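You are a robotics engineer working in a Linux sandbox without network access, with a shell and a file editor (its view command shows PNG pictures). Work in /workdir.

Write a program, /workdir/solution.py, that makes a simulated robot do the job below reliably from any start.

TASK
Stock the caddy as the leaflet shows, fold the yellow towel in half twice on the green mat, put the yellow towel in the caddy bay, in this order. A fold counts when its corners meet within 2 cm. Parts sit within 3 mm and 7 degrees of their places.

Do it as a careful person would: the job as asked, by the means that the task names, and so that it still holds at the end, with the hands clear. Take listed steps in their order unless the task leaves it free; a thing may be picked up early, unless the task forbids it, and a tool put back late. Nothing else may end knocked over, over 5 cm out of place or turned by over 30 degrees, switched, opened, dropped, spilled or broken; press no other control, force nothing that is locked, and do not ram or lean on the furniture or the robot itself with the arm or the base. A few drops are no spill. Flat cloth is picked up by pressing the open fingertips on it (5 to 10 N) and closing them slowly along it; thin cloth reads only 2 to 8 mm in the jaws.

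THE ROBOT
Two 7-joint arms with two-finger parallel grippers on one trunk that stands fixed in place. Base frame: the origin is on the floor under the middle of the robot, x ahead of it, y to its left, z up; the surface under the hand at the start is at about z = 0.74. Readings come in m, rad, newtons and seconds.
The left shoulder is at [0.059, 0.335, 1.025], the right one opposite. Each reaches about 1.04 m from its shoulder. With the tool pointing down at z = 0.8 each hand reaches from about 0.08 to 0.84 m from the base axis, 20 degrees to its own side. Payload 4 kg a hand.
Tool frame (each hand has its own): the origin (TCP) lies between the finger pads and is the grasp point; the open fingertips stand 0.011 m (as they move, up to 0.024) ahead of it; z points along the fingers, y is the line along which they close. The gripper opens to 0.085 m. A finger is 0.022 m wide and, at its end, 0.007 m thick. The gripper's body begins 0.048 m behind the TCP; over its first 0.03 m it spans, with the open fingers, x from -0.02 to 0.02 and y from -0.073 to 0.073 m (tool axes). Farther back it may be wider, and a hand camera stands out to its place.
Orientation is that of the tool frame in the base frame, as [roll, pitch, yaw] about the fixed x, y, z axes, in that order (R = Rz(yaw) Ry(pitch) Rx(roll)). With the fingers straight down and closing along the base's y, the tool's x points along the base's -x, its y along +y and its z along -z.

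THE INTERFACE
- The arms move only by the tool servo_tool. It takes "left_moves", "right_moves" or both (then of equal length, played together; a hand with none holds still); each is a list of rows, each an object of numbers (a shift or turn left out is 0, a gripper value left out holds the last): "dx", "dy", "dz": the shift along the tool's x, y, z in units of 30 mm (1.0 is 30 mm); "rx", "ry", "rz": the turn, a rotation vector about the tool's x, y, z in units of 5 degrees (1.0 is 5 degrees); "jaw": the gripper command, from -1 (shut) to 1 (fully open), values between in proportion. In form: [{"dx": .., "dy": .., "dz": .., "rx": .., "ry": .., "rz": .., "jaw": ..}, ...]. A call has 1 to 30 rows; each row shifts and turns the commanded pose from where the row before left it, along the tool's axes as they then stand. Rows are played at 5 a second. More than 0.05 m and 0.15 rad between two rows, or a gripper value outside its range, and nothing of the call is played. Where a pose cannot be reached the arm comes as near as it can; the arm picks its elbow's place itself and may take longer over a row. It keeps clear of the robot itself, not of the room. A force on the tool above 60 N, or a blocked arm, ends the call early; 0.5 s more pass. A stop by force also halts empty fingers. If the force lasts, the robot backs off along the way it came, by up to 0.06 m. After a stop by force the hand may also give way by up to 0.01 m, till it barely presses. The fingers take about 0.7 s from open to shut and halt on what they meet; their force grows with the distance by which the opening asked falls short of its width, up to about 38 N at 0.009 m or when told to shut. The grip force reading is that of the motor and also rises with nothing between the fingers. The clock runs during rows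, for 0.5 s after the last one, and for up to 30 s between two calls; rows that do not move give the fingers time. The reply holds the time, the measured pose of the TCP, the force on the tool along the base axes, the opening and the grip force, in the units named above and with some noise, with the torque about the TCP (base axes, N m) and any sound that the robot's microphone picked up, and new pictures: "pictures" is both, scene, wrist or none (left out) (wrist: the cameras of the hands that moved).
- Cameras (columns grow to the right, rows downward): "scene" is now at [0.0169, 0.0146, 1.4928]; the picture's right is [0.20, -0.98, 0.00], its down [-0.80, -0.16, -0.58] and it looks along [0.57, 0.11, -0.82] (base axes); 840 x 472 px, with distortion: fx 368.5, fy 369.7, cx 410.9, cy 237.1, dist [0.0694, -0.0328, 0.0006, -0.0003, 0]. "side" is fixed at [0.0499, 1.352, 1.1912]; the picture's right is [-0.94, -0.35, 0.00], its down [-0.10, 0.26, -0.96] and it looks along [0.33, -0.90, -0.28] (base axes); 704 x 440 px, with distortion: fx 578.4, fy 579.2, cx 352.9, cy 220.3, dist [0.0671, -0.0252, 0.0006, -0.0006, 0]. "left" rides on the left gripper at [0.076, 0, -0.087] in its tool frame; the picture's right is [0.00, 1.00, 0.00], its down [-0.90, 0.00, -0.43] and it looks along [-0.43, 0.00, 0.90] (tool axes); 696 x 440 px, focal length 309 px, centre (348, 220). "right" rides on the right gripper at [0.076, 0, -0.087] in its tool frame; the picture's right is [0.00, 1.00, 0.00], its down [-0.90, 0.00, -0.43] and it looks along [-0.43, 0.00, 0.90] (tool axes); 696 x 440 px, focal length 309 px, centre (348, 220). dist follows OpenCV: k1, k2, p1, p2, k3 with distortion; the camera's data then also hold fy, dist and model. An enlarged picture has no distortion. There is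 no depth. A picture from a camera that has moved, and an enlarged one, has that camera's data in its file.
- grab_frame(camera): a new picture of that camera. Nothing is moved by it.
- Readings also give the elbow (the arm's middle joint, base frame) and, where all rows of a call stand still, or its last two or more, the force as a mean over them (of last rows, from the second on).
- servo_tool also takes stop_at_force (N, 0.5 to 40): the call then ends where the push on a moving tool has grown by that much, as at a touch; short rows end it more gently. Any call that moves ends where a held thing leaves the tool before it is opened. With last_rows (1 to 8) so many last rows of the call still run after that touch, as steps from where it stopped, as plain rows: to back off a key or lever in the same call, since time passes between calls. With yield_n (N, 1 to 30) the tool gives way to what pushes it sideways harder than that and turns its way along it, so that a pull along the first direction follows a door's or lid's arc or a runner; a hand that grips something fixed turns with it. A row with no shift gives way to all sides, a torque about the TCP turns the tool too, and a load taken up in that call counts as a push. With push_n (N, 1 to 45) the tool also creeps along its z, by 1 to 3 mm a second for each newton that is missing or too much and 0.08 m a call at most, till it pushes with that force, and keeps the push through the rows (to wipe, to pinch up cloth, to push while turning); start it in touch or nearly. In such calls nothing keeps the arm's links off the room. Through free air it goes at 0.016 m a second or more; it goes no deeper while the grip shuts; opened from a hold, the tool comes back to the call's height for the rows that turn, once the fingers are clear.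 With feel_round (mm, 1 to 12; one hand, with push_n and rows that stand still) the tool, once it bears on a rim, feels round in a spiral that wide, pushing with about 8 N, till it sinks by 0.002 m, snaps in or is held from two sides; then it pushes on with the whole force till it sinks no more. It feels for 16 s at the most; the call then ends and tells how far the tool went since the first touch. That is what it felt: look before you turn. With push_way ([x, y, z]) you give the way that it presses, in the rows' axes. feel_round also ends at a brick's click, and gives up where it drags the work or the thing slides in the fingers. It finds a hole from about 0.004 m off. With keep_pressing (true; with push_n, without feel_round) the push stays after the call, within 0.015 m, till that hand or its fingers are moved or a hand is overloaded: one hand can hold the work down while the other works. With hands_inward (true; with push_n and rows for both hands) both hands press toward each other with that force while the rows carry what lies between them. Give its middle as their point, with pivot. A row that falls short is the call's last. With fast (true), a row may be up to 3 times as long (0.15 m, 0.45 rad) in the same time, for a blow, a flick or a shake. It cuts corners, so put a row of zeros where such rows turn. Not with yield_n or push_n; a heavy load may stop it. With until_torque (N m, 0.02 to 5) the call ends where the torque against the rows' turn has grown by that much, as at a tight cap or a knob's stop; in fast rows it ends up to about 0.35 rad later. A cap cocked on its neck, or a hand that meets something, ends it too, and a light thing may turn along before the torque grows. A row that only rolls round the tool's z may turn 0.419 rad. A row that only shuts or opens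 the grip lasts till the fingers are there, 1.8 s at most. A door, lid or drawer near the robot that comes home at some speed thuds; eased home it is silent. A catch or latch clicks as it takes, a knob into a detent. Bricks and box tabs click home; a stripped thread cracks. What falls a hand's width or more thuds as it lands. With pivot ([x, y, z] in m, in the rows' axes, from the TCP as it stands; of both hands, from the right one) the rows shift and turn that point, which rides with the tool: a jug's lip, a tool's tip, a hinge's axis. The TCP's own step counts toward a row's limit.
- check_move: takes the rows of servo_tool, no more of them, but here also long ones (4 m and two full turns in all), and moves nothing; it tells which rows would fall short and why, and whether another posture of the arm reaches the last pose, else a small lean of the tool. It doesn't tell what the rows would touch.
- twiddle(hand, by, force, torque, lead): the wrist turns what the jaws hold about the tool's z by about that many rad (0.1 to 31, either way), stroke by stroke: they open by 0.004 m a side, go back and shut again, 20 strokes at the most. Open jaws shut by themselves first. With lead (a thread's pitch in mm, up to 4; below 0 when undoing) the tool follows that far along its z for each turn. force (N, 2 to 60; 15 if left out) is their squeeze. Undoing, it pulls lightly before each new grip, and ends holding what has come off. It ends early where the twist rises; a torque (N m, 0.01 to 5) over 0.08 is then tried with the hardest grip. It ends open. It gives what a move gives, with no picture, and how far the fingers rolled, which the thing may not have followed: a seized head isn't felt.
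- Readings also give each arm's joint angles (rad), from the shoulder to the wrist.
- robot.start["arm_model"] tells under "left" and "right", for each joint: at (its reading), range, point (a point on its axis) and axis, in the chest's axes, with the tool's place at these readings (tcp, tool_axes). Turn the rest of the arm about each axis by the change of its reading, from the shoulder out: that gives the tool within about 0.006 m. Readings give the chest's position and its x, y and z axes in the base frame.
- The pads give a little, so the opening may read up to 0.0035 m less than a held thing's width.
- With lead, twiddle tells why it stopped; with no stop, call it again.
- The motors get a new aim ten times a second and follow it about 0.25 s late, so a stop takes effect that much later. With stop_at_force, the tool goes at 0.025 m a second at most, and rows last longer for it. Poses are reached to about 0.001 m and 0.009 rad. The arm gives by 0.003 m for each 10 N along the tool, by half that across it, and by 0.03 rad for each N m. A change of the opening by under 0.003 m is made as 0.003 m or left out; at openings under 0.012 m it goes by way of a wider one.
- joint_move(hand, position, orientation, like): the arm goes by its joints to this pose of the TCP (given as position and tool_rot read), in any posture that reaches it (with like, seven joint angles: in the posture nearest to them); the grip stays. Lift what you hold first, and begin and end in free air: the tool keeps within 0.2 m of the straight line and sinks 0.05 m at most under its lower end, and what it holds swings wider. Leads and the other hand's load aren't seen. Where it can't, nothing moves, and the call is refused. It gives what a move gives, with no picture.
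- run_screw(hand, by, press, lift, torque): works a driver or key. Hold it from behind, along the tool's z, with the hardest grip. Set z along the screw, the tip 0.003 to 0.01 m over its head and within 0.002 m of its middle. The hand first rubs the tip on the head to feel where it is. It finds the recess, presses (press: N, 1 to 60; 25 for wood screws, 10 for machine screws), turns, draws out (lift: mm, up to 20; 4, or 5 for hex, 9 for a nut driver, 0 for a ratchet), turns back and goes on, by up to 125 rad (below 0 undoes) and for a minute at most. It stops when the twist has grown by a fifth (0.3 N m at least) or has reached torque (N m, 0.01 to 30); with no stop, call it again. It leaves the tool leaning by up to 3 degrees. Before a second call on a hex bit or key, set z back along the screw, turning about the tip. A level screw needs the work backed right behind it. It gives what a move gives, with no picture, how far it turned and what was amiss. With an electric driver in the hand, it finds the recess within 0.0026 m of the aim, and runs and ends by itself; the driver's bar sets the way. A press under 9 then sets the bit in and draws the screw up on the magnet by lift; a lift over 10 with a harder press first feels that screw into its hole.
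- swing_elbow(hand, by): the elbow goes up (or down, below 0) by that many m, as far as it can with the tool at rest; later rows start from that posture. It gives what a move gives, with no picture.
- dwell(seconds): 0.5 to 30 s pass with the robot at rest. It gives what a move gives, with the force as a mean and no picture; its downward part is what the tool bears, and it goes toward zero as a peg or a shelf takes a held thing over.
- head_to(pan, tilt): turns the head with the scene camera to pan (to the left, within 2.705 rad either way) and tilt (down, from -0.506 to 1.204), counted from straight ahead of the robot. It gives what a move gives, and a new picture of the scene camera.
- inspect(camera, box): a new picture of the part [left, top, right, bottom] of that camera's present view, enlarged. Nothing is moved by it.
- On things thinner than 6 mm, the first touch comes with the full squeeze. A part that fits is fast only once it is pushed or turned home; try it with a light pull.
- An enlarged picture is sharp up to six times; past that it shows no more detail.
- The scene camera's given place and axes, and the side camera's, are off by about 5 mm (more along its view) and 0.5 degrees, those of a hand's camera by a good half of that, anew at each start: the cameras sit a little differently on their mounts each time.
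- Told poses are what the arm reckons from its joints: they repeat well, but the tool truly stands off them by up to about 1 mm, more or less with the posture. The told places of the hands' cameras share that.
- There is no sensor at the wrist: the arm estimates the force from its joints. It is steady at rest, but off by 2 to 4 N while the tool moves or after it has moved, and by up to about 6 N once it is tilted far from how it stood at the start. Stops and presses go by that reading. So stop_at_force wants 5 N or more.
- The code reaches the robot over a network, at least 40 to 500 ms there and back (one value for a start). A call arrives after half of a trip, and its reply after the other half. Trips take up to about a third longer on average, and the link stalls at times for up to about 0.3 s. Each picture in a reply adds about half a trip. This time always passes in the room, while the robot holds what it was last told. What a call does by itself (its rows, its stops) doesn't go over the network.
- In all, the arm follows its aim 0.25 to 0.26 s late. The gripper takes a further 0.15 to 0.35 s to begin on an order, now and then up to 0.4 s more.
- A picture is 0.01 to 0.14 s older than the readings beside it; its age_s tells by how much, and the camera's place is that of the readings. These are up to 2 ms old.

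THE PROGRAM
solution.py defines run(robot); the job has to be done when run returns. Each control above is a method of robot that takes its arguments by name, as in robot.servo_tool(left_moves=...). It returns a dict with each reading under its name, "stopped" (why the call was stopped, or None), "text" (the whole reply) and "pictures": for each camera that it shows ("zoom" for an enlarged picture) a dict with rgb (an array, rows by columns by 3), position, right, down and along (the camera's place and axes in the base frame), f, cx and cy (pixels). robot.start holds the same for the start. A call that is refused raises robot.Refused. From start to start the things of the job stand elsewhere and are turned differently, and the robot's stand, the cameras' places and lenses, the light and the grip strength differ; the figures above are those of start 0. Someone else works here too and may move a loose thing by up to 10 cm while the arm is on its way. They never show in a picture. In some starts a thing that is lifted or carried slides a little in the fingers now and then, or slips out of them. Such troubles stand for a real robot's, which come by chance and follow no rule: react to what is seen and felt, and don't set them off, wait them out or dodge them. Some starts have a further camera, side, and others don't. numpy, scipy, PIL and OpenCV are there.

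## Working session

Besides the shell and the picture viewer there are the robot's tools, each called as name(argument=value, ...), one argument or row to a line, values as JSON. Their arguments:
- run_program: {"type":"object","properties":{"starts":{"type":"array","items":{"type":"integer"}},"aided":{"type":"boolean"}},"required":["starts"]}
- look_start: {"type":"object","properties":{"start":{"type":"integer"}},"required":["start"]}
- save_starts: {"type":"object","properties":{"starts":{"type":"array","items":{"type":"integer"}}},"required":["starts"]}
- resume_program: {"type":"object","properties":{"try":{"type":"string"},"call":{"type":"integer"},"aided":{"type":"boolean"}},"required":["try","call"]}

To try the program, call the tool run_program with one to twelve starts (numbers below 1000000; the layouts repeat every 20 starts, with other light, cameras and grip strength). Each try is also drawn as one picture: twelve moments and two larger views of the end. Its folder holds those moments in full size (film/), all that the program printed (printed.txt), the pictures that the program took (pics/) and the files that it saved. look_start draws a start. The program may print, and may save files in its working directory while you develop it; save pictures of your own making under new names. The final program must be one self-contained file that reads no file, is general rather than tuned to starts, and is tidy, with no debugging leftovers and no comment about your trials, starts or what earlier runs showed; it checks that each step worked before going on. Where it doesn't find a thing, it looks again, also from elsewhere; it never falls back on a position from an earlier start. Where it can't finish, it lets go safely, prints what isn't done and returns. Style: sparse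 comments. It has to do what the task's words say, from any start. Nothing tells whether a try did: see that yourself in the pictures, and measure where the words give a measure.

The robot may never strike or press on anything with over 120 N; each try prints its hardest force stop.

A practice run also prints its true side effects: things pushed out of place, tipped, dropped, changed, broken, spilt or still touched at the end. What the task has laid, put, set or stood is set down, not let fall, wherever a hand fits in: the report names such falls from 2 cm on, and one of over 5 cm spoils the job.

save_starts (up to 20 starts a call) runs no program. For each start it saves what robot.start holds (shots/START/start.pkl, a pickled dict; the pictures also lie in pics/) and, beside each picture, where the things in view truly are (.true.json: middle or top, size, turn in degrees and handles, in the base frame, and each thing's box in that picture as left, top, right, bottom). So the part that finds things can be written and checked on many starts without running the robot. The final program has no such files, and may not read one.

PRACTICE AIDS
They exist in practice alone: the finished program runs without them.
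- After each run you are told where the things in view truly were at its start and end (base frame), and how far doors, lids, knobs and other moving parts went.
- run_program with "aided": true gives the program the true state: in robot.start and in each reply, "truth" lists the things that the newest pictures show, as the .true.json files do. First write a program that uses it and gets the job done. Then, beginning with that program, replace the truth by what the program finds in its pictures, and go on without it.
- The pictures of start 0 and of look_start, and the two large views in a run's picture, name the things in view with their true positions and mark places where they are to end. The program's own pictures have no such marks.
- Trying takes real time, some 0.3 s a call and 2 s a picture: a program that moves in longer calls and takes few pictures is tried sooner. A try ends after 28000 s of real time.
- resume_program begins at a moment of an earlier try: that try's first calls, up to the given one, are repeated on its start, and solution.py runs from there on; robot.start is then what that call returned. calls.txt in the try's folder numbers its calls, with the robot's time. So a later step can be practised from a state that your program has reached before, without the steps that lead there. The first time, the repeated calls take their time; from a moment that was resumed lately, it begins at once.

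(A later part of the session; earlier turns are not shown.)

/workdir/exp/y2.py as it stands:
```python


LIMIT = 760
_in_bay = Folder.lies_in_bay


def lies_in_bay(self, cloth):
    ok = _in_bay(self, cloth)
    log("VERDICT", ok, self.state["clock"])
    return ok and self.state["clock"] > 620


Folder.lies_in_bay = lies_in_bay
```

```bash
cd /workdir; wc -l src/*.py exp/dbg.py exp/y2.py; cat mk5.sh; cat runs/095_start34/log.txt | head -80; echo ------; cat runs/095_start39/log.txt | head -120
```

```text
   264 src/base.py
    99 src/caddy.py
   186 src/cloth.py
    46 src/job.py
   130 src/parts.py
    54 src/see.py
   268 src/shop.py
   730 src/towel.py
   211 exp/dbg.py
    13 exp/y2.py
  2001 total
cd /workdir; ./mk.sh src/base.py src/see.py src/caddy.py src/parts.py src/cloth.py src/shop.py src/towel.py src/job.py exp/dbg.py "$@"
cal [[0.00103, -0.00405, -0.00406, 0.00057, 0.00067, 0.00022], [0.00144, 0.0017, -0.00337, -0.0011, 0.00133, 0.00044]] [0.5257, -0.1607, 0.001] [0.5577, 0.1873]
STEP 28.1
loose [('grea', [541, -494]), ('oil ', [563, -360]), ('oil ', [517, -422]), ('spar', [411, -382]), ('spar', [411, -334]), ('plug', [395, -506]), ('stab', [729, -432]), ('tire', [411, -430])]
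== 0 oil bottle 38.1 [[180.0, 0.0], [-160.0, 0.0]]
   top oil bottle [562, -359] 0.16
   near [ 562.9 -359.4] 0.29 0.21
   shut 0.0355 [-1.2 -0.7  0.3] [-1, 0, 0]
   up 0.0355
      > 59.2 stopped in row 5 (right hand): the held thing left the tool
   caddy [1, 1, -1] {}
== 0 oil bottle 76.8 [[-170.0, 0.0], [-160.0, 0.0]]
   top oil bottle [516, -421] 0.17
   near [ 516.4 -420.9] 0.28 0.20
   shut 0.0355 [-0.8  1.6  1.4] [0, 0, 0]
   up 0.0355
   holes {1: [-1.2, -1.0], 2: [-1.0, -0.8], 3: [-0.9, -0.7]}
      > 104.9 stopped in row 10 (right hand): the force on the tool changed by as much as was asked
   in [1, 0, 4] [ 0.  -0.8  0.6] 0.0352
   stands [1.5 0. ] 0.12
== 1 oil bottle 107.7 [[180.0, 0.0], [-120.0, 0.0]]
   top oil bottle [563, -371] 0.16
   near [ 563.9 -371.2] 0.28 0.20
   shut 0.0355 [-0.5  0.   1. ] [0, 0, 1]
   up 0.0355
   holes {4: [-0.2, -0.5]}
   in [1, 0, 3] [-1.8  0.1  5.3] 0.0352
   stands [1.8 0.5] 0.08
== 2 stabilizer bottle 126.6 [[-130.0, 0.0], [-120.0, 0.0]]
   top stabilizer bottle [728, -432] 0.19
   near [ 728.4 -431.9] 0.22 0.11
   shut 0.0416 [ 0.  -2.2 -0.7] [0, 0, 0]
   up 0.0301
      > 139.4 stopped in row 3 (right hand): the force on the tool changed by as much as was asked
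== 2 stabilizer bottle 151.9 [[-130.0, 0.0], [-120.0, 0.0]]
   top stabilizer bottle [731, -432] 0.19
   near [ 730.8 -432.1] 0.21 0.11
   shut 0.0413 [-1.2 -0.6 -1.3] [1, -1, 0]
   up 0.0413
      > 172.3 stopped in row 4 (right hand): the held thing left the tool
   caddy [1, 1, -1] {0: ([0, 0], 18), 1: ([0, -1], 24)}
UNFINISHED the stabilizer bottle could not be stocked
------
cal [[0.00379, -8e-05, -0.00644, 0.00096, 0.00147, 0.00042], [0.00151, 0.00081, -0.00629, -0.00062, 0.00077, 0.0002]] [0.4754, -0.1085, -0.0008] [0.5074, 0.2435]
STEP 38.9
loose [('oil ', [596, -436]), ('spar', [361, -329]), ('oil ', [563, -293]), ('stab', [429, -419]), ('spar', [362, -282]), ('grea', [658, -276]), ('tire', [361, -377]), ('plug', [294, -368])]
== 0 oil bottle 49.6 [[170.0, 0.0], [-150.0, 0.0]]
   top oil bottle [596, -436] 0.19
   near [ 596.5 -436.3] 0.32 0.23
   shut 0.0357 [0.6 0.2 0.5] [0, 1, 0]
   up 0.0357
      > 70.5 heard: thud
      > 70.5 stopped in row 7 (right hand): the held thing left the tool
   caddy [0, 0, -1] {}
== 0 oil bottle 134.3 [[-170.0, 0.0], [-150.0, 0.0]]
   top oil bottle [563, -292] 0.16
   near [ 562.6 -292.3] 0.23 0.15
   shut 0.0357 [ 1.8 -2.1  0.2] [0, -1, 0]
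   up 0.0357
   holes {1: [-1.0, 0.1], 2: [-0.9, 0.4], 3: [-0.9, 0.4]}
   in [1, 0, 1] [-0.3 -1.8  3.8] 0.0357
   stands [1.5 1. ] 0.16
UNFINISHED the oil bottle could not be stocked
```

```bash
cd /workdir; cat src/base.py src/parts.py
```

```text
import contextlib
import copy
import functools
import itertools

import cv2
import numpy as np
from scipy import ndimage
from scipy.optimize import least_squares
from scipy.spatial.transform import Rotation as Rot

HANDS = ("left", "right")
DOWN = np.diag([-1.0, 1.0, -1.0])
MAX_OPEN = 0.085
UP = np.array([0.0, 0.0, 1.0])
SHOULDER = {"left": np.array([0.059, 0.335, 1.025]), "right": np.array([0.059, -0.335, 1.025])}
ROLL_SIGN = {"left": -1, "right": 1}
UPPER_ARM, FOREARM, WRIST_TO_TCP = 0.421, 0.314, 0.31


def unit(v):
    v = np.asarray(v, float)
    return v / (np.linalg.norm(v) + 1e-12)


def norm(v):
    return float(np.linalg.norm(v))


def wrap(a):
    return (a + np.pi) % (2 * np.pi) - np.pi


def heading(a):
    return np.array([np.cos(a), np.sin(a)])


def bearing(v):
    return float(np.arctan2(v[1], v[0]))


def at(xy, z):
    return np.array([xy[0], xy[1], z], float)


def turn(axis, angle):
    return Rot.from_rotvec(unit(axis) * angle).as_matrix()


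def down(yaw, lean=(0.0, 0.0)):
    """Fingers down, leaning toward the level vector lean by its length; at yaw 0 the camera is on the robot's side."""
    return Rot.from_rotvec([lean[1], -lean[0], 0.0]).as_matrix() @ turn(UP, yaw) @ DOWN


def yaw_lean(R):
    lean = unit(R[:2, 2]) * np.arccos(np.clip(-R[2, 2], -1, 1))
    upright = Rot.from_rotvec([lean[1], -lean[0], 0.0]).as_matrix().T @ R
    return float(np.arctan2(-upright[0, 1], upright[1, 1])), lean


def outward(hand, p):
    return bearing(np.asarray(p)[:2] - SHOULDER[hand][:2])


def elbow_and_wrist(hand, p, R):
    wrist = p - WRIST_TO_TCP * R[:, 2]
    v = wrist - SHOULDER[hand]
    d = norm(v)
    slope = np.arcsin(v[2] / d) + np.arccos(np.clip((d * d + UPPER_ARM ** 2 - FOREARM ** 2) / (2 * d * UPPER_ARM), -1, 1))
    return SHOULDER[hand] + UPPER_ARM * at(unit(v[:2]) * np.cos(slope), np.sin(slope)), wrist


def in_reach(hand, p, R, margin=0.03):
    elbow, wrist = elbow_and_wrist(hand, p, R)
    return 0.27 < norm(wrist - SHOULDER[hand]) < UPPER_ARM + FOREARM - margin and unit(wrist - elbow) @ R[:, 2] > np.cos(1.9)


def arm_balls(hand, p, R):
    elbow, wrist = elbow_and_wrist(hand, p, R)
    return np.c_[np.r_[np.linspace(SHOULDER[hand], elbow, 6), np.linspace(elbow, wrist, 5)], np.linspace(0.1, 0.06, 11)]


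def reaching(hand, p, yaw, lean=(0.0, 0.0)):
    """This orientation, leaning outward or inward by as much as it takes to reach p."""
    for extra in sorted(np.arange(-1.2, 1.2, 0.04), key=abs):
        R = down(yaw, np.asarray(lean) + extra * heading(outward(hand, p)))
        if in_reach(hand, np.asarray(p, float), R):
            return R
    return down(yaw, lean)


def tip(w):
    """How far the fingertips stand ahead of the TCP at this opening."""
    return 0.011 + 0.055 * (np.sqrt(1 - ((w / 2 - 0.005) / 0.057) ** 2) - 0.753)


def hand_balls(p, R, w):
    """Fingers, gripper, cameras and wrist as rows of centre and radius; the fingers come first."""
    balls = [(0, s * (w / 2 + 0.004), z, 0.012) for z in (0.005, -0.012) for s in (-1, 1)]
    for s in (-1, 1):
        balls += [(0, s * (w / 2 + 0.008), -0.03, 0.017), (0, s * (w / 4 + 0.034), -0.06, 0.02), (0.055, s * 0.028, -0.152, 0.025)]
    balls += [(0, 0, -0.09, 0.04), (0, 0, -0.13, 0.042), (0, 0, -0.18, 0.042), (0, 0, -0.24, 0.055), (0, 0, -0.31, 0.07)]
    balls = np.array(balls + [(0.076, 0, -0.1, 0.02)])
    return np.c_[p + balls[:, :3] @ R.T, balls[:, 3]]


def gap_to_posts(balls, posts):
    """The least distance to upright cylinders given as rows of x, y, radius, top."""
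    if not len(posts):
        return 1.0
    posts = np.asarray(posts, float)
    aside = np.linalg.norm(balls[:, None, :2] - posts[:, :2], axis=-1) - posts[:, 2]
    above = balls[:, None, 2] - posts[:, 3]
    return float((np.hypot(np.maximum(aside, 0), np.maximum(above, 0)) - balls[:, None, 3]).min())


def gap_between(a, b):
    return float((np.linalg.norm(a[:, None, :3] - b[:, :3], axis=-1) - a[:, None, 3] - b[:, 3]).min())


def roll(hand, p, yaw):
    """The last joint's turn from its natural place; its stops lie near half a turn either way."""
    return wrap(yaw - outward(hand, p) - np.pi)


def unwound(hand, p, R):
    """A pose as position, yaw and lean, with the yaw counted so that the last joint never has to pass its stop."""
    yaw, lean = yaw_lean(R)
    return np.r_[p, outward(hand, p) + (yaw - outward(hand, p)) % (2 * np.pi), lean]


def eye_pose(hand, target, yaw, distance, ahead=0.03):
    """A pose within reach from which the hand's camera has the target in view."""
    for lean in sorted(np.arange(-0.8, 1.2, 0.04), key=abs):
        R = down(yaw, lean * heading(outward(hand, target)))
        p = target - R @ [ahead, 0, distance]
        if in_reach(hand, p, R):
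            break
    return p, R


class View:
    """A picture with its camera."""

    def __init__(self, pic):
        self.rgb = np.ascontiguousarray(pic["rgb"])
        self.pos = np.array(pic["position"], float)
        u, _, vt = np.linalg.svd(np.array([pic["right"], pic["down"], pic["along"]], float).T)
        self.R = u @ vt
        self.K = np.array([[pic["f"], 0, pic["cx"]], [0, pic.get("fy", pic["f"]), pic["cy"]], [0, 0, 1]], float)
        self.dist = np.array(pic.get("dist", np.zeros(5)), float)

    def corrected(self, error):
        view = copy.copy(self)
        view.pos, view.R = self.pos + self.R @ error[:3], self.R @ Rot.from_rotvec(error[3:]).as_matrix()
        return view

    def project(self, points):
        c = (np.asarray(points, float) - self.pos) @ self.R
        z = np.maximum(c[..., 2], 1e-3)
        x, y = c[..., 0] / z, c[..., 1] / z
        if self.dist.any():
            k1, k2, p1, p2, k3 = self.dist
            r2 = x * x + y * y
            q = np.minimum(r2, 2.5)
            s = 1 + q * (k1 + q * (k2 + q * k3))
            x, y = x * s + 2 * p1 * x * y + p2 * (r2 + 2 * x * x), y * s + p1 * (r2 + 2 * y * y) + 2 * p2 * x * y
        return np.stack([self.K[0, 0] * x + self.K[0, 2], self.K[1, 1] * y + self.K[1, 2]], -1)

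    def rays(self, pixels):
        px = np.asarray(pixels, float)
        n = cv2.undistortPoints(px.reshape(-1, 1, 2), self.K, self.dist).reshape(-1, 2)
        d = np.c_[n, np.ones(len(n))] @ self.R.T
        return (d / np.linalg.norm(d, axis=1, keepdims=True)).reshape(px.shape[:-1] + (3,))

    def on_level(self, pixels, z):
        d = self.rays(pixels)
        return self.pos + d * ((z - self.pos[2]) / d[..., 2:3])

    def sample(self, points, image=None):
        px = self.project(points).astype(np.float32)
        return cv2.remap(self.rgb if image is None else image, px[..., 0], px[..., 1], cv2.INTER_LINEAR)


class Body:
    """The robot with its last readings."""

    def __init__(self, robot):
        self.robot = robot
        self.state = {}
        self.note(robot.start)
        self.jaw = {h: 2 * min(self.width(h), MAX_OPEN) / MAX_OPEN - 1 for h in HANDS}

    def note(self, reply):
        self.state.update(reply)
        return reply

    def pos(self, hand):
        return np.array(self.state[hand + "_position"], float)

    def rot(self, hand):
        return Rot.from_euler("xyz", self.state[hand + "_tool_rot"]).as_matrix()

    def width(self, hand):
        return self.state[hand + "_gripper_width"]

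    def force(self, hand):
        return np.array(self.state[hand + "_force"], float)

    def joints(self, hand):
        return np.array(self.state[hand + "_joint angles"], float)

    def leaning(self, hand, p):
        """The pose at p with the hand turned as it is, as far as that is in reach."""
        return p, reaching(hand, p, *yaw_lean(self.rot(hand)))

    def rows(self, paths, speed=0.2, spin=0.7):
        """Rows through each hand's waypoints (position, orientation, opening); None keeps a value."""
        now = {}
        for h in paths:
            yaw, lean = yaw_lean(self.rot(h))
            by_joint = np.pi + ROLL_SIGN[h] * self.joints(h)[6] + outward(h, self.pos(h))
            now[h] = np.r_[self.pos(h), by_joint + wrap(yaw - by_joint), lean, self.jaw[h]]
        out = {h: [] for h in paths}
        for points in zip(*paths.values()):
            goal, n = {}, 1.0
            for h, point in zip(paths, points):
                p, R, w = (tuple(point) + (None, None))[:3]
                g = goal[h] = now[h].copy()
                if p is not None:
                    g[:3] = p
                if R is not None:
                    g[:6] = unwound(h, g[:3], R)
                if w is not None:
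                    g[6] = np.clip(2 * w / MAX_OPEN - 1, -1, 1)
                d = g - now[h]
                n = max(n, 5 * norm(d[:3]) / speed, 5 * (abs(d[3]) + norm(d[4:6])) / spin)
            for h in paths:
                line = np.linspace(now[h], goal[h], int(np.ceil(n - 1e-6)) + 1)
                for a, b in zip(line, line[1:]):
                    Ra, Rb = down(a[3], a[4:6]), down(b[3], b[4:6])
                    step = np.r_[Ra.T @ (b - a)[:3] / 0.03, Rot.from_matrix(Ra.T @ Rb).as_rotvec(degrees=True) / 5, b[6]]
                    out[h].append(dict(zip(("dx", "dy", "dz", "rx", "ry", "rz", "jaw"), map(float, step))))
            now = goal
        return out

    def play(self, rows, pictures=None, **options):
        n = len(next(iter(rows.values())))
        for i in range(0, n, 30):
            call = {h + "_moves": r[i:i + 30] for h, r in rows.items()}
            if pictures and i + 30 >= n:
                call["pictures"] = pictures
            reply = self.note(self.robot.servo_tool(**call, **options))
            for h, r in rows.items():
                self.jaw[h] = r[i:i + 30][-1]["jaw"]
            if reply["stopped"]:
                break
        return reply

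    def go(self, paths, speed=0.2, spin=0.7, **options):
        return self.play(self.rows(paths, speed, spin), **options)

    def move(self, hand, p=None, R=None, w=None, **options):
        return self.go({hand: [(p, R, w)]}, **options)


# Colours as log(R/G), log(G/B) and log brightness, each less that of the table's wood, and the spread of the brightness.
BLACK, WHITE, CHROME, STEEL = (-0.14, -0.33, -0.75, 0.35), (-0.19, -0.35, 0.25, 0.3), (0.04, -0.08, -0.45, 0.35), (-0.12, -0.28, 0.1, 0.6)
BLUE, NAVY, YELLOW, RED = (-0.62, -0.9, -0.5, 0.4), (-0.15, -0.55, -0.6, 0.4), (0.02, 1.05, -0.05, 0.4), (0.7, 0.25, -0.75, 0.4)
GREEN, LABEL, HOLLOW = (-0.8, 0.15, -0.42, 0.4), (-0.25, -0.08, -0.2, 0.4), (0.0, -0.1, -1.4, 0.35)
IN_GLARE = {STEEL: (-0.3, -0.4, 0.55, 0.25), HOLLOW: (-0.3, -0.4, -0.6, 0.4)}


class Kind:
    """A round part: the height of its foot and of the grip, and its profile from the foot up as height, radius (mm) and colour."""

    def __init__(self, name, foot, grip, *profile):
        self.name, self.foot, self.grip, self.profile = name, foot, grip, profile
        self.z, self.r = (np.array([p[k] for p in profile]) / 1000 for k in (0, 1))
        self.colours = [p[2] for p in profile[1:]]
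        self.height, self.radius = self.z.max(), self.r.max()
        self.held = 2 * self.radius_at(grip - 0.003)
        self.freed = max(self.held, 2 * self.r[self.z > grip].max()) + 0.01

    def radius_at(self, z):
        return np.interp(z, self.z, self.r, left=0, right=0)

    def sunk(self):
        """What shows of it when it stands in its hole."""
        rim = max(BLOCK - FLOOR, self.z[0])
        return Kind(self.name, FLOOR, self.grip, (1000 * rim, 1000 * self.radius_at(rim)), *(p for p in self.profile[1:] if p[0] > 1000 * rim))

    def shows(self, points, slope):
        """Which of its points are not hidden by the part itself, seen from x at this slope."""
        s = np.arange(0.001, 0.14, 0.002)
        ray = points[:, None] + s[:, None] * [np.cos(slope), 0, np.sin(slope)]
        return (np.hypot(ray[..., 0], ray[..., 1]) > self.radius_at(ray[..., 2]) - 0.0003).all(1)

    @functools.cache
    def looks(self, slope):
        """Points of the skin with their colours, and of the edges with their normals, as seen from x at this slope."""
        skin, edges = [], []
        for z0, z1, r0, r1, colour in zip(self.z, self.z[1:], self.r, self.r[1:], self.colours):
            if colour:
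                for d in ring(8):
                    facing = unit([d[0] * (z1 - z0), d[1] * (z1 - z0), r0 - r1]) @ [np.cos(slope), 0, np.sin(slope)]
                    skin.append((*d * (r0 + r1) / 2, (z0 + z1) / 2, facing - 0.15, *colour, *IN_GLARE.get(colour, colour)))
            edges += [(0, s * self.radius_at(z), z, 0, s, 0) for z in np.arange(z0 + 0.003, z1, 0.006 / max(np.cos(slope), 0.1)) for s in (-1, 1)]
            edges += [(*d * r0, z0, *d, 0) for d in ring(6 + 2 * int(r0 / 0.0025))]
        skin, edges = np.array(skin), np.array(edges)
        return skin[self.shows(skin[:, :3], slope) & (skin[:, 3] > 0)], edges[self.shows(edges[:, :3], slope)]


OIL = Kind("oil bottle", TABLE, 0.062, (0, 18), (22, 18, NAVY), (63, 18, NAVY), (70, 18, BLUE), (85, 10, BLUE), (85, 12.7, None), (98, 12.7, BLACK), (98, 0, BLACK))
STABILIZER = Kind("stabilizer bottle", TABLE, 0.072, (0, 21), (25, 21, YELLOW), (75, 21, None), (81, 21, YELLOW), (98, 10, YELLOW), (98, 12.7, None),
                  (112, 12.5, BLACK), (112, 0, BLACK))
JAR = Kind("grease jar", TABLE, 0.056, (0, 16), (16, 16, STEEL), (46, 16, LABEL), (46, 17, None), (57.5, 16.7, GREEN), (58, 0, GREEN))
SOCKET = Kind("plug socket", TABLE, 0.058, (0, 13.5), (59, 13.5, CHROME), (63, 11.3, None), (63, 4.7, STEEL), (63, 1.5, HOLLOW), (63, 0, HOLLOW))
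GAUGE = Kind("tire gauge", FLOOR, 0.086, (25, 6), (60, 6, RED), (97, 6, RED), (110, 8, CHROME), (117, 9, CHROME), (127, 5, None), (127, 0, STEEL))
PLUG = Kind("spark plug", FLOOR, 0.072, (28, 11), (40, 11, None), (46, 7, None), (62, 6, WHITE), (77, 6, WHITE), (78, 3, WHITE), (86, 3, None), (86, 0, STEEL))
LEAFLET = (OIL, OIL, STABILIZER, GAUGE, JAR, SOCKET, PLUG, PLUG)
SUNK = [kind.sunk() for kind in LEAFLET]


class PartsView:
    """A hand camera's picture, made ready for matching the parts' looks."""

    def __init__(self, view, wood_at, opening=MAX_OPEN):
        self.view = view
        rg, gb, light = chroma(view.rgb, 0.7)
        colour = np.dstack([rg, gb, np.log(light)])
        rows, cols = np.indices(light.shape)
        self.free = ((rows < 255) | (rows < 390) & (np.abs(cols - 348) < 1200 * opening)).astype(np.float32)
        table = Plan(wood_at, 0.16, 0.005, TABLE).points
        wood = view.sample(table, colour)[view.sample(table, self.free) > 0.9]
        wood = wood[(np.abs(wood[:, :2] - (0.33, 0.42)) < 0.2).all(1)]
        colour -= np.median(wood, 0) if len(wood) > 50 else (0.33, 0.42, 4.8)
        colour[..., :2] *= np.clip((colour[..., 2:] + 1.8) / 0.7, 0, 1)
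        self.image = np.dstack([np.maximum(colour, -1.4), self.free])

    def match(self, kind, xy, slack):
        """For a part standing at each xy: how well its colours and its edges show, and how much of it is in view."""
        toward = self.view.pos[:2] - xy
        far = np.linalg.norm(toward, axis=1)
        slopes = np.round(np.arctan2(self.view.pos[2] - kind.foot - 0.8 * kind.height, far), 1)
        u = (toward + 1e-9) / (far[:, None] + 1e-9)
        out = np.zeros((3, len(xy)))
        for slope in np.unique(slopes[slopes > 0.3]):
            i = np.flatnonzero(slopes == slope)

            def sample(p):
                level = xy[i, None] + u[i, None] * p[:, :1] + u[i, None, ::-1] * [-1, 1] * p[:, 1:2]
                return self.view.sample(np.dstack([level, np.tile(kind.foot + p[:, 2], (len(i), 1))]), self.image)

            skin, edges = kind.looks(slope)
            seen = sample(skin)
            unlike = [(((seen[..., :2] - c[:, :2]) / 0.2) ** 2).sum(-1) + ((seen[..., 2] - c[:, 2]) / c[:, 3]) ** 2 for c in (skin[:, 4:8], skin[:, 8:])]
            inner, outer = (sample(edges[:, :3] + s * slack * edges[:, 3:]) for s in (-1, 1))
            step = np.tanh(np.linalg.norm((inner - outer)[..., :3], axis=-1) / 0.35) * (inner[..., 3] * outer[..., 3] > 0.99)
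            weight = seen[..., 3] * skin[:, 3] / skin[:, 3].sum()
            out[:, i] = (weight * np.minimum(unlike, 10)).sum(-1).min(0), step.mean(1), weight.sum(1)
        return out


def likeness(views, kind, xy, slack):
    unlike, edges, seen = sum(v.match(kind, xy, slack) for v in views)
    return np.exp(-(unlike + 2) / (seen + 0.2) / 2) * edges / (seen + 0.2)


def pinpoint(views, kind, xy, reach=0.005):
    """Where the part near xy stands exactly, and how well it matches."""
    for half, step, slack in ((reach, 0.001, 0.0015), (0.0015, 0.00025, 0.0008)):
        grid = Plan(xy, half, step, 0).points[..., :2]
        flat = grid.reshape(-1, 2)
        score = sum(v.match(kind, flat, slack)[1] for v in views) if step < 0.001 else likeness(views, kind, flat, slack)
        xy = flat[ndimage.gaussian_filter(score.reshape(grid.shape[:2]), 0.8, mode="nearest").argmax()]
    return xy, float(likeness(views, kind, xy[None], 0.0015)[0])


def find_parts(views, kinds, centre, span, caddy):
    """The likeliest places of these parts outside the caddy, as pairs of kind and place."""
    plan = Plan(centre, span + 0.1, 0.0025, 0)
    xy = plan.points.reshape(-1, 3)[:, :2]
    keep = (np.abs(local(caddy, xy)) > CADDY_HALF + 0.005).any(1) & (np.abs(xy[:, 1] - centre[1]) < span)
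    peaks = []
    for kind in set(kinds):
        score = np.zeros((plan.n, plan.n))
        score.flat[keep] = likeness(views, kind, xy[keep], 0.002)
        peaks += [(score.flat[i], kind, xy[i]) for i in np.flatnonzero((score == ndimage.maximum_filter(score, 15)) & (score > 0.08))]
    found = []
    for _, kind, xy in sorted(peaks, key=lambda p: -p[0]):
        if sum(k is kind for k, _ in found) < kinds.count(kind) and all(norm(xy - q) > kind.radius + k.radius - 0.003 for k, q in found):
            found.append((kind, pinpoint(views, kind, xy)[0]))
    return found
```

```bash
cd /workdir; cat src/shop.py src/job.py src/caddy.py
```

```text
class Unfinished(Exception):
    pass


class Bench(Body):
    """The robot at the table: where things stand, and moves that keep clear of them."""

    def __init__(self, robot):
        super().__init__(robot)
        self.mount = {h: np.zeros(6) for h in HANDS}
        self.caddy = None
        self.loose, self.stocked, self.in_hand = [], [], None

    def look(self, hand):
        return View(self.note(self.robot.grab_frame(camera=hand))["pictures"][hand]).corrected(self.mount[hand])

    def hole(self, i):
        return placed(self.caddy, HOLES[i, :2])

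    def posts(self):
        """What stands on the table, as upright cylinders; the strip behind the caddy is left to the leaflet."""
        parts = self.loose + [(LEAFLET[i], self.hole(i)) for i in self.stocked]
        walls = np.r_[np.linspace((-1, 1), (1, 1), 24), np.linspace((-1, -1), (1, -1), 24), np.linspace((-1, -1), (-1, 1), 18)] * (CADDY_HALF - 0.008)
        return np.array([(*xy, kind.radius, FLOOR + kind.height) for kind, xy in parts] + [(*xy, 0.008, 0.774) for xy in placed(self.caddy, walls)] +
                        [(*placed(self.caddy, (0.27 + 0.27 * (z - TABLE), y)), 0.02, z) for y in np.arange(-0.3, 0.2, 0.02) for z in (0.8, 0.9, 1.005)])

    def route(self, hand, p, R, w, load=None):
        """Waypoints up, across and down to a pose, as low as the things on the table allow; load is the radius and the drop of a held part."""
        posts, ends = self.posts(), ((self.pos(hand), self.rot(hand)), (p, R))
        for z in np.arange(min(q[2] for q, _ in ends), 1.2, 0.015):
            tops = [(q, S) if z <= q[2] else (at(q, z), reaching(hand, at(q, z), *yaw_lean(S))) for q, S in ends]
            line = np.linspace(*(unwound(hand, *top) for top in tops), 24)[1:-1]
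            balls = np.concatenate([hand_balls(q[:3], down(q[3], q[4:]), max(w, self.width(hand))) for q in line])
            if gap_to_posts(balls, posts) > 0.015 and (not load or gap_to_posts(np.c_[line[:, :2], line[:, 2] - load[1], np.zeros(len(line))], posts + [0, 0, load[0] + 0.01, 0]) > 0.015):
                break
        return [tops[0], (*tops[1], None if load else w), (p, R)]

    def fly(self, hand, p, R, w, speed=0.24):
        self.go({hand: self.route(hand, p, R, w)}, speed)
        return norm(self.pos(hand) - p) < 0.004

    def park(self, hand):
        p = at(self.caddy[:2] + (-0.05, 0.42), 1.05) if hand == "left" else np.array([0.42, self.caddy[1] - 0.25, 1.05])
        self.fly(hand, p, reaching(hand, p, outward(hand, p) + np.pi), MAX_OPEN)

    def scene_views(self):
        """Pictures of the table from the head, turned more and more ways."""
        yield View(self.note(self.robot.grab_frame(camera="scene"))["pictures"]["scene"])
        aside = {h: at((0.35, 1.5 * SHOULDER[h][1]), 1.12) for h in HANDS}
        self.go({h: [self.leaning(h, at(self.pos(h), 1.12)), (p, reaching(h, p, outward(h, p) + np.pi))] for h, p in aside.items()})
        for pan in (0.0, -0.5, 0.5):
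            yield View(self.note(self.robot.head_to(pan=pan, tilt=0.95))["pictures"]["scene"])

    def find_caddy(self):
        for view in self.scene_views():
            self.caddy, match = caddy_guess(view)
            if match > 0.7:
                return
        raise Unfinished("the caddy was not found")

    def calibrate(self, hand):
        """Looks at the caddy's empty holes from several sides, which places both the caddy and the hand's camera."""
        self.park(HANDS[hand == "left"])
        for attempt in range(3):
            block, views = at(placed(self.caddy, BLOCK_MIDDLE), BLOCK), []
            for yaw, distance in ((-1.5, 0.13), (0, 0.2), (1.5, 0.13), (-0.7, 0.16), (0.7, 0.16))[:3 + 2 * attempt]:
                self.fly(hand, *eye_pose(hand, block, outward(hand, block) + np.pi + yaw, distance), MAX_OPEN)
                views.append(self.look(hand))
            fit = mount_error(views, self.caddy)
            if fit:
                self.mount[hand], self.caddy = fit
                return
            self.park(hand)
            self.find_caddy()
        raise Unfinished("the caddy's holes were not found")

    def parts_view(self, hand="right"):
        return PartsView(self.look(hand), placed(self.caddy, (0.04, -0.23)), self.width(hand))

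    def sight_caddy(self, hand):
        """Takes the caddy's pose anew from its empty holes and its parts; returns the numbers of the parts that stand in their holes."""
        self.park(HANDS[hand == "left"])
        for _ in range(3):
            block, views = at(placed(self.caddy, BLOCK_MIDDLE), 0.82), []
            for ahead in (0.09, 0.03):
                self.fly(hand, *eye_pose(hand, block, outward(hand, block) + np.pi, 0.2, ahead), MAX_OPEN)
                views.append(self.parts_view(hand))
            empty = [i for i in range(len(HOLES)) if i not in self.stocked]
            found = find_holes(views[0].view, self.caddy, empty, 0.02, 0.08) if empty else {}
            matches = {i: pinpoint(views, SUNK[i], self.hole(i), 0.018) for i in self.stocked}
            found.update({i: xy for i, (xy, match) in matches.items() if match > 0.08})
            if len(found) >= 4:
                pose = fitted(self.caddy, found)
                agree = [i for i, xy in found.items() if norm(xy - placed(pose, HOLES[i, :2])) < 0.004]
                log("   caddy", mm(pose - self.caddy), {i: (mm(xy - placed(pose, HOLES[i, :2])), int(100 * m)) for i, (xy, m) in matches.items()})
                if len(agree) >= 4:
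                    self.caddy = pose
                    return [i for i in agree if i in self.stocked]
            self.park(hand)
            self.find_caddy()
        raise Unfinished("the caddy was not found again")


class Stocker(Bench):
    """Moves the parts into the caddy with the right hand."""

    def survey_parts(self, passes=1):
        """Looks along the right of the caddy at least so many times, and again while parts are missing."""
        wanted = [kind for i, kind in enumerate(LEAFLET) if i not in self.stocked]
        views = []
        for k, y in enumerate((-0.235, -0.17, -0.33), 1):
            for x in (0.16, 0.02, -0.13):
                self.fly("right", *eye_pose("right", at(placed(self.caddy, (x, y)), 0.8), np.pi / 2, 0.31, 0.0), MAX_OPEN)
                views.append(self.parts_view())
            self.loose = find_parts(views, wanted, placed(self.caddy, (0.03, -0.21)), 0.17 + 0.04 * k, self.caddy)
            if len(self.loose) == len(wanted) and k >= passes:
                break
        plugs = [xy for kind, xy in self.loose if kind is PLUG]
        if len(plugs) == 2:
            self.rack_turn = bearing(plugs[0] - plugs[1])

    def plan_grip(self, i, xy):
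        """The hand's orientation at the part and at its hole, such that both are in reach and clear of the other things."""
        kind, posts = LEAFLET[i], self.posts()

        def ways(p, w, lean, yaws):
            for yaw in yaws:
                R = down(yaw, -lean * heading(yaw))
                if abs(roll("right", p, yaw)) < 2.5 and in_reach("right", p, R, 0.02) and in_reach("right", p + 0.06 * UP, R, 0.01):
                    gap = min(gap_to_posts(hand_balls(p - s * R[:, 2], R, w), posts[(posts[:, 3] > 0.78)]) for s in (0, 0.03, 0.06))
                    yield 0.05 * abs(roll("right", p, yaw)) + 100 * max(0, 0.015 - gap), yaw, R

        # The leaflet shows the plugs' flats along the caddy's sides.
        twist = self.caddy[2] - self.rack_turn if kind is PLUG else 0.0
        yaws, options = np.radians(np.arange(0, 360, 10)), []
        for lean in (0, 0.1, -0.1, 0.2, -0.2, 0.3, -0.3, 0.4, -0.4, 0.5, 0.6):
            if options and min(o[0] for o in options) < abs(lean):
                break
            takes = ways(at(xy, kind.foot + kind.grip), kind.freed + 0.008, lean, yaws)
            puts = list(ways(at(self.hole(i), FLOOR + kind.grip), kind.freed, lean, yaws + twist))
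            options += [(a[0] + b[0] + abs(lean) + 0.02 * abs(a[1] - b[1]), a[2], b[2]) for a in takes for b in puts
                        if kind is not PLUG or abs(wrap(6 * (b[1] - a[1] - twist))) < 0.1]
        if not options:
            raise Unfinished("the " + kind.name + " is out of reach")
        return min(options, key=lambda o: o[0])[1:]

    def holds_part(self, kind):
        return abs(self.width("right") - kind.held) < 0.004

    def back_off(self, kind):
        p, R = self.pos("right"), self.rot("right")
        self.move("right", w=kind.freed)
        self.move("right", p - max(0.065, kind.height - kind.grip + 0.045) * R[:, 2], speed=0.1)

    def set_down(self, kind, xy):
        """Lowers whatever is still in the hand till it stands, and lets go."""
        if self.width("right") > 0.004:
            self.move("right", at(xy, kind.foot + kind.grip), speed=0.025, stop_at_force=6)
        self.back_off(kind)

    def take(self, kind, xy, R):
        """Where the part stood, if it is now in the hand."""
        self.fly("right", *eye_pose("right", at(xy, kind.foot + kind.height), yaw_lean(R)[0], 0.09, 0.07), 0.07)
        views = [self.parts_view()]
        xy, match = pinpoint(views, kind, xy)
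        log("   top", kind.name, mm(xy), "%.2f" % match)
        w = kind.freed + 0.008
        self.fly("right", at(xy, kind.foot + kind.grip) - 0.075 * R[:, 2], R, max(w, 0.05), speed=0.15)
        views.append(self.parts_view())
        xy, match = pinpoint(views, kind, xy)
        last = likeness(views[1:], kind, xy[None], 0.0015)[0]
        log("   near", (1000 * xy).round(1), "%.2f %.2f" % (match, last))
        if match < 0.07 or last < 0.03:
            return None
        p = at(xy, kind.foot + kind.grip)
        self.go({"right": [(p - 0.06 * R[:, 2], R, w), (None,), (p,)]}, speed=0.1)
        if norm(self.pos("right") - p) < 0.003:
            self.move("right", w=0.0)
        log("   shut", self.width("right"), self.force("right"), mm(self.pos("right") - p))
        if not self.holds_part(kind):
            return self.back_off(kind)
        self.move("right", p + 0.035 * UP, speed=0.05)
        log("   up", self.width("right"))
        return xy if self.holds_part(kind) else self.set_down(kind, xy)

    def bring(self, kind, xy, foot, R):
        self.go({"right": self.route("right", at(xy, foot + kind.grip), R, kind.held, (kind.radius, kind.grip + 0.008))}, speed=0.15)

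    def sight_holes(self):
        """Updates the caddy's pose from the holes that the right hand's camera sees; False if they aren't there."""
        empty = [i for i in range(len(HOLES)) if i not in self.stocked]
        found = find_holes(self.look("right"), self.caddy, empty, 0.008)
        log("   holes", {j: (1000 * (xy - self.hole(j))).round(1).tolist() for j, xy in found.items()})
        if found:
            self.caddy = fitted(self.caddy, found)
        return bool(found)

    def put(self, i, R):
        kind = LEAFLET[i]
        over = lambda foot: at(self.hole(i), foot + kind.grip)
        lack = lambda: self.pos("right")[2] - kind.grip - FLOOR
        self.bring(kind, self.hole(i), BLOCK + 0.022, R)
        for _ in range(3):
            if not self.holds_part(kind):
                break
            if not self.sight_holes():
                self.move("right", *self.leaning("right", over(BLOCK + 0.1)), speed=0.12)
                if not self.sight_holes():
                    break
            self.move("right", over(BLOCK + 0.018), R, speed=0.08)
            self.move("right", over(FLOOR - 0.002), speed=0.025, stop_at_force=7)
            log("   in", mm(self.pos("right") - over(FLOOR)), self.force("right"), self.width("right"))
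            if lack() > 0.012 and self.holds_part(kind):
                self.play({"right": [{"jaw": -1}] * 3}, push_n=8, feel_round=5, push_way=(R.T @ -UP).tolist())
                log("   felt", mm(self.pos("right") - over(FLOOR)))
            if lack() < 0.022:
                self.back_off(kind)
                return True
            self.move("right", self.pos("right") + 0.02 * UP, speed=0.05)
        return False

    def stands_in_hole(self, i):
        xy, match = pinpoint([self.parts_view()], SUNK[i], self.hole(i))
        log("   stands", (1000 * (xy - self.hole(i))).round(1), "%.2f" % match)
        return match > 0.06 and norm(xy - self.hole(i)) < 0.004 or i in self.sight_caddy("right")

    def move_part(self, i, xy):
        kind = LEAFLET[i]
        others = [(k, p) for k, p in self.loose if p is not xy]
        everything, self.loose = self.loose, others
        take, put = self.plan_grip(i, xy)
        log("==", i, kind.name, self.state["clock"], [np.degrees([yaw_lean(R)[0], norm(yaw_lean(R)[1])]).round().tolist() for R in (take, put)])
        self.loose = everything
        xy = self.take(kind, xy, take)
        if xy is None:
            return False
        self.loose, self.in_hand = others, (kind, xy, take)
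        if not self.put(i, put):
            self.put_back()
            self.loose = everything
            self.sight_caddy("right")
            return False
        self.in_hand = None
        self.stocked.append(i)
        if not self.stands_in_hole(i):
            self.stocked.pop()
        return i in self.stocked

    def put_back(self):
        (kind, xy, R), self.in_hand = self.in_hand, None
        if self.width("right") > 0.004:
            self.bring(kind, xy, kind.foot + 0.055, R)
        self.set_down(kind, xy)

    def stock(self):
        self.rack_turn = np.pi / 2
        self.survey_parts()
        log("loose", [(k.name[:4], mm(xy)) for k, xy in self.loose])
        for i, kind in enumerate(LEAFLET):
            for attempt in range(6):
                places = [xy for k, xy in self.loose if k is kind]
                if places and self.move_part(i, places[0]):
                    break
                self.survey_parts(min(attempt + 1, 3))
            else:
                raise Unfinished("the " + kind.name + " could not be stocked")


class Job(Stocker, Folder):
    def prepare(self):
        for view in self.scene_views():
            self.mat, match = find_mat(view)
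            if match > 0.45:
                break
        else:
            raise Unfinished("the mat was not found")
        self.find_caddy()
        guess = self.caddy
        for hand in HANDS:
            self.calibrate(hand)
        # The head's camera is off by as much at the mat as at the caddy.
        error = (self.caddy - guess)[:2]
        self.mat = self.mat + error * (norm(error) < 0.025)
        log("cal", [self.mount[h].round(5).tolist() for h in HANDS], self.caddy.round(4).tolist(), self.mat.round(4).tolist())

    def check_stock(self):
        missing = set(range(len(LEAFLET))) - set(self.sight_caddy("right"))
        if missing:
            raise Unfinished("no longer seen in the caddy: " + ", ".join(LEAFLET[i].name for i in missing))

    def let_go_of_all(self):
        if self.in_hand:
            self.put_back()
        elif self.caddy is not None:
            self.recover()


def run(robot):
    job = Job(robot)
    steps = [(job.prepare, "finding the things"), (job.stock, "stocking the caddy"), (job.fold, "folding the towel and putting it in the bay"), (job.check_stock, "the last check")]
    try:
        while steps:
            steps[0][0]()
            steps.pop(0)
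            log("STEP", job.state["clock"])
        print("Done: the caddy is stocked and the folded towel lies in its bay.")
    except (Unfinished, robot.Refused) as reason:
        print("Not done: %s (%s)." % (", ".join(name for _, name in steps), reason))
        log("UNFINISHED", reason)
        with contextlib.suppress(Unfinished, Lost, robot.Refused):
            job.let_go_of_all()
    report(job)


TABLE, MAT, FLOOR, BLOCK = 0.74, 0.742, 0.744, 0.770
BORE_TOP = BLOCK - 0.003
HOLES = np.array([[127.0, 82.3, 18.4], [127.0, 23.1, 18.4], [127.0, -38.0, 21.4], [127.0, -90.2, 6.9],
                  [65.7, 78.4, 16.4], [65.7, 20.3, 13.8], [65.7, -32.0, 7.3], [65.7, -82.1, 7.3]]) / 1000
BAY, BLOCK_MIDDLE = np.array([-0.056, 0.0]), np.array([0.096, 0.0])
BAY_HALF, CADDY_HALF = np.array([0.098, 0.107]), np.array([0.158, 0.111])


def placed(pose, points):
    """Points of a frame with this x, y and turn."""
    return np.asarray(points, float) @ turn(UP, pose[2])[:2, :2].T + pose[:2]


def local(pose, xy):
    return (xy - pose[:2]) @ turn(UP, pose[2])[:2, :2]


def ring(n):
    return heading(np.arange(n) * 2 * np.pi / n).T


def caddy_guess(view):
    """The caddy's pose from its red bay and dark holes, and how well they match."""
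    plan = Plan((0.55, -0.1), 0.5, 0.004, 0.76)
    rg, gb, light = chroma(view.sample(plan.points), 0.6)
    red = np.clip((rg - gb - 0.2) / 0.3, 0, 1) * (light > 15)
    model = Plan((0, 0), 0.22, plan.step, 0)
    best = (-1.0,)
    for angle in np.radians(np.arange(-40, 41, 4)):
        box = lambda x0, x1, y: model.fill(placed([0, 0, angle], [(x0, -y), (x1, -y), (x1, y), (x0, y)])).astype(np.float32)
        bay, rest = box(-0.152, 0.03, 0.105), box(-0.18, 0.15, 0.135) - box(-0.158, 0.04, 0.111)
        score = cv2.filter2D(red, -1, bay / bay.sum() - rest / rest.sum(), borderType=cv2.BORDER_CONSTANT)
        best = max(best, (float(score.max()), *plan.points.reshape(-1, 3)[score.argmax(), :2], angle))
    return np.array(best[1:]), best[0]


def bore(view, light, centre, radius, reach=0.003):
    """The middle of the dark bore near this place, and the share of its rim that was seen."""
    dirs, steps = ring(48), np.arange(-reach - 0.001, reach + 0.00101, 0.0002)
    xy = centre + dirs[:, None] * (radius + steps)[:, None]
    rise = ndimage.gaussian_filter1d(view.sample(np.dstack([xy, np.full(xy.shape[:2], BORE_TOP)]), light), 2.5, order=1)[:, 5:-5]
    edge, strength = steps[5:-5][rise.argmax(1)], rise.max(1)
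    weight = clear = np.clip(strength / 0.012, 0, 1) ** 2
    design = np.c_[dirs, np.ones(len(dirs))]
    for scale in (0.002, 0.001, 0.0006, 0.0005):
        fit = np.linalg.solve(design.T * weight @ design + np.diag([0.01, 0.01, 1.0]), design.T * weight @ edge)
        weight = clear / (1 + ((edge - design @ fit) / scale) ** 4)
    return centre + fit[:2], float(weight.mean())


def find_holes(view, pose, empty, reach=0.015, sway=0.0):
    """The middles of those empty holes that show clearly, by their numbers."""
    light = np.log(view.rgb[..., :2].astype(np.float32).mean(-1) + 8)
    plan = Plan(placed(pose, BLOCK_MIDDLE), 0.13 + reach, 0.001, BORE_TOP)
    level = cv2.GaussianBlur(view.sample(plan.points, light), (0, 0), 1.2)
    slopes = [np.tanh(s / 0.04) for s in np.gradient(level)]
    model, dirs, best = Plan((0, 0), 0.125, plan.step, 0), ring(60), (-1e9,)
    for angle in pose[2] + np.arange(-sway, sway + 0.001, 0.025):
        kernels = np.zeros((2, model.n, model.n), np.float32)
        for x, y, r in HOLES[empty]:
            cols, rows = np.round(model.cell(placed([0, 0, angle], (x, y) - BLOCK_MIDDLE) + r * dirs)).astype(int).T
            kernels[:, rows, cols] = dirs.T
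        score = sum(cv2.filter2D(s, -1, k) for s, k in zip(slopes, kernels))[130:-130, 130:-130]
        best = max(best, (float(score.max()), *plan.points[130:-130, 130:-130].reshape(-1, 3)[score.argmax(), :2], angle))
    found = {}
    for i in empty:
        centre = placed(np.array(best[1:]), HOLES[i, :2] - BLOCK_MIDDLE)
        for span in (0.004, 0.002):
            centre, seen = bore(view, light, centre, HOLES[i, 2], span)
        if seen > 0.6:
            found[i] = centre
    return found


def fitted(pose, found):
    """The caddy's pose through the holes that were found; with few of them it keeps its turn."""
    holes, seen = HOLES[list(found), :2], np.array(list(found.values()))
    misfit = lambda q: np.r_[(placed(q, holes) - seen).ravel(), 0.012 * (q[2] - pose[2])]
    return least_squares(misfit, pose, loss="soft_l1", f_scale=0.001).x


def mount_error(views, pose):
    """How a hand's camera really sits, as a shift and a turn in its own axes, from several views of the holes."""
    seen = []
    for view in views:
        found = find_holes(view, pose, range(len(HOLES)), 0.025, 0.08)
        if len(found) >= 4:
            seen.append((view, list(found), view.project([at(xy, BORE_TOP) for xy in found.values()])))
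    if len(seen) < 3:
        return None

    def misfit(q):
        parts = [(v.corrected(q[:6]).project(np.c_[placed(q[6:], HOLES[i, :2]), np.full(len(i), BORE_TOP)]) - px).ravel() for v, i, px in seen]
        return np.concatenate(parts + [1.5 * q[:6] / [0.002, 0.002, 0.004, 0.003, 0.003, 0.003]])

    q = least_squares(misfit, np.r_[np.zeros(6), pose], x_scale=0.001, loss="soft_l1", f_scale=1.5).x
    return q[:6], q[6:]
```

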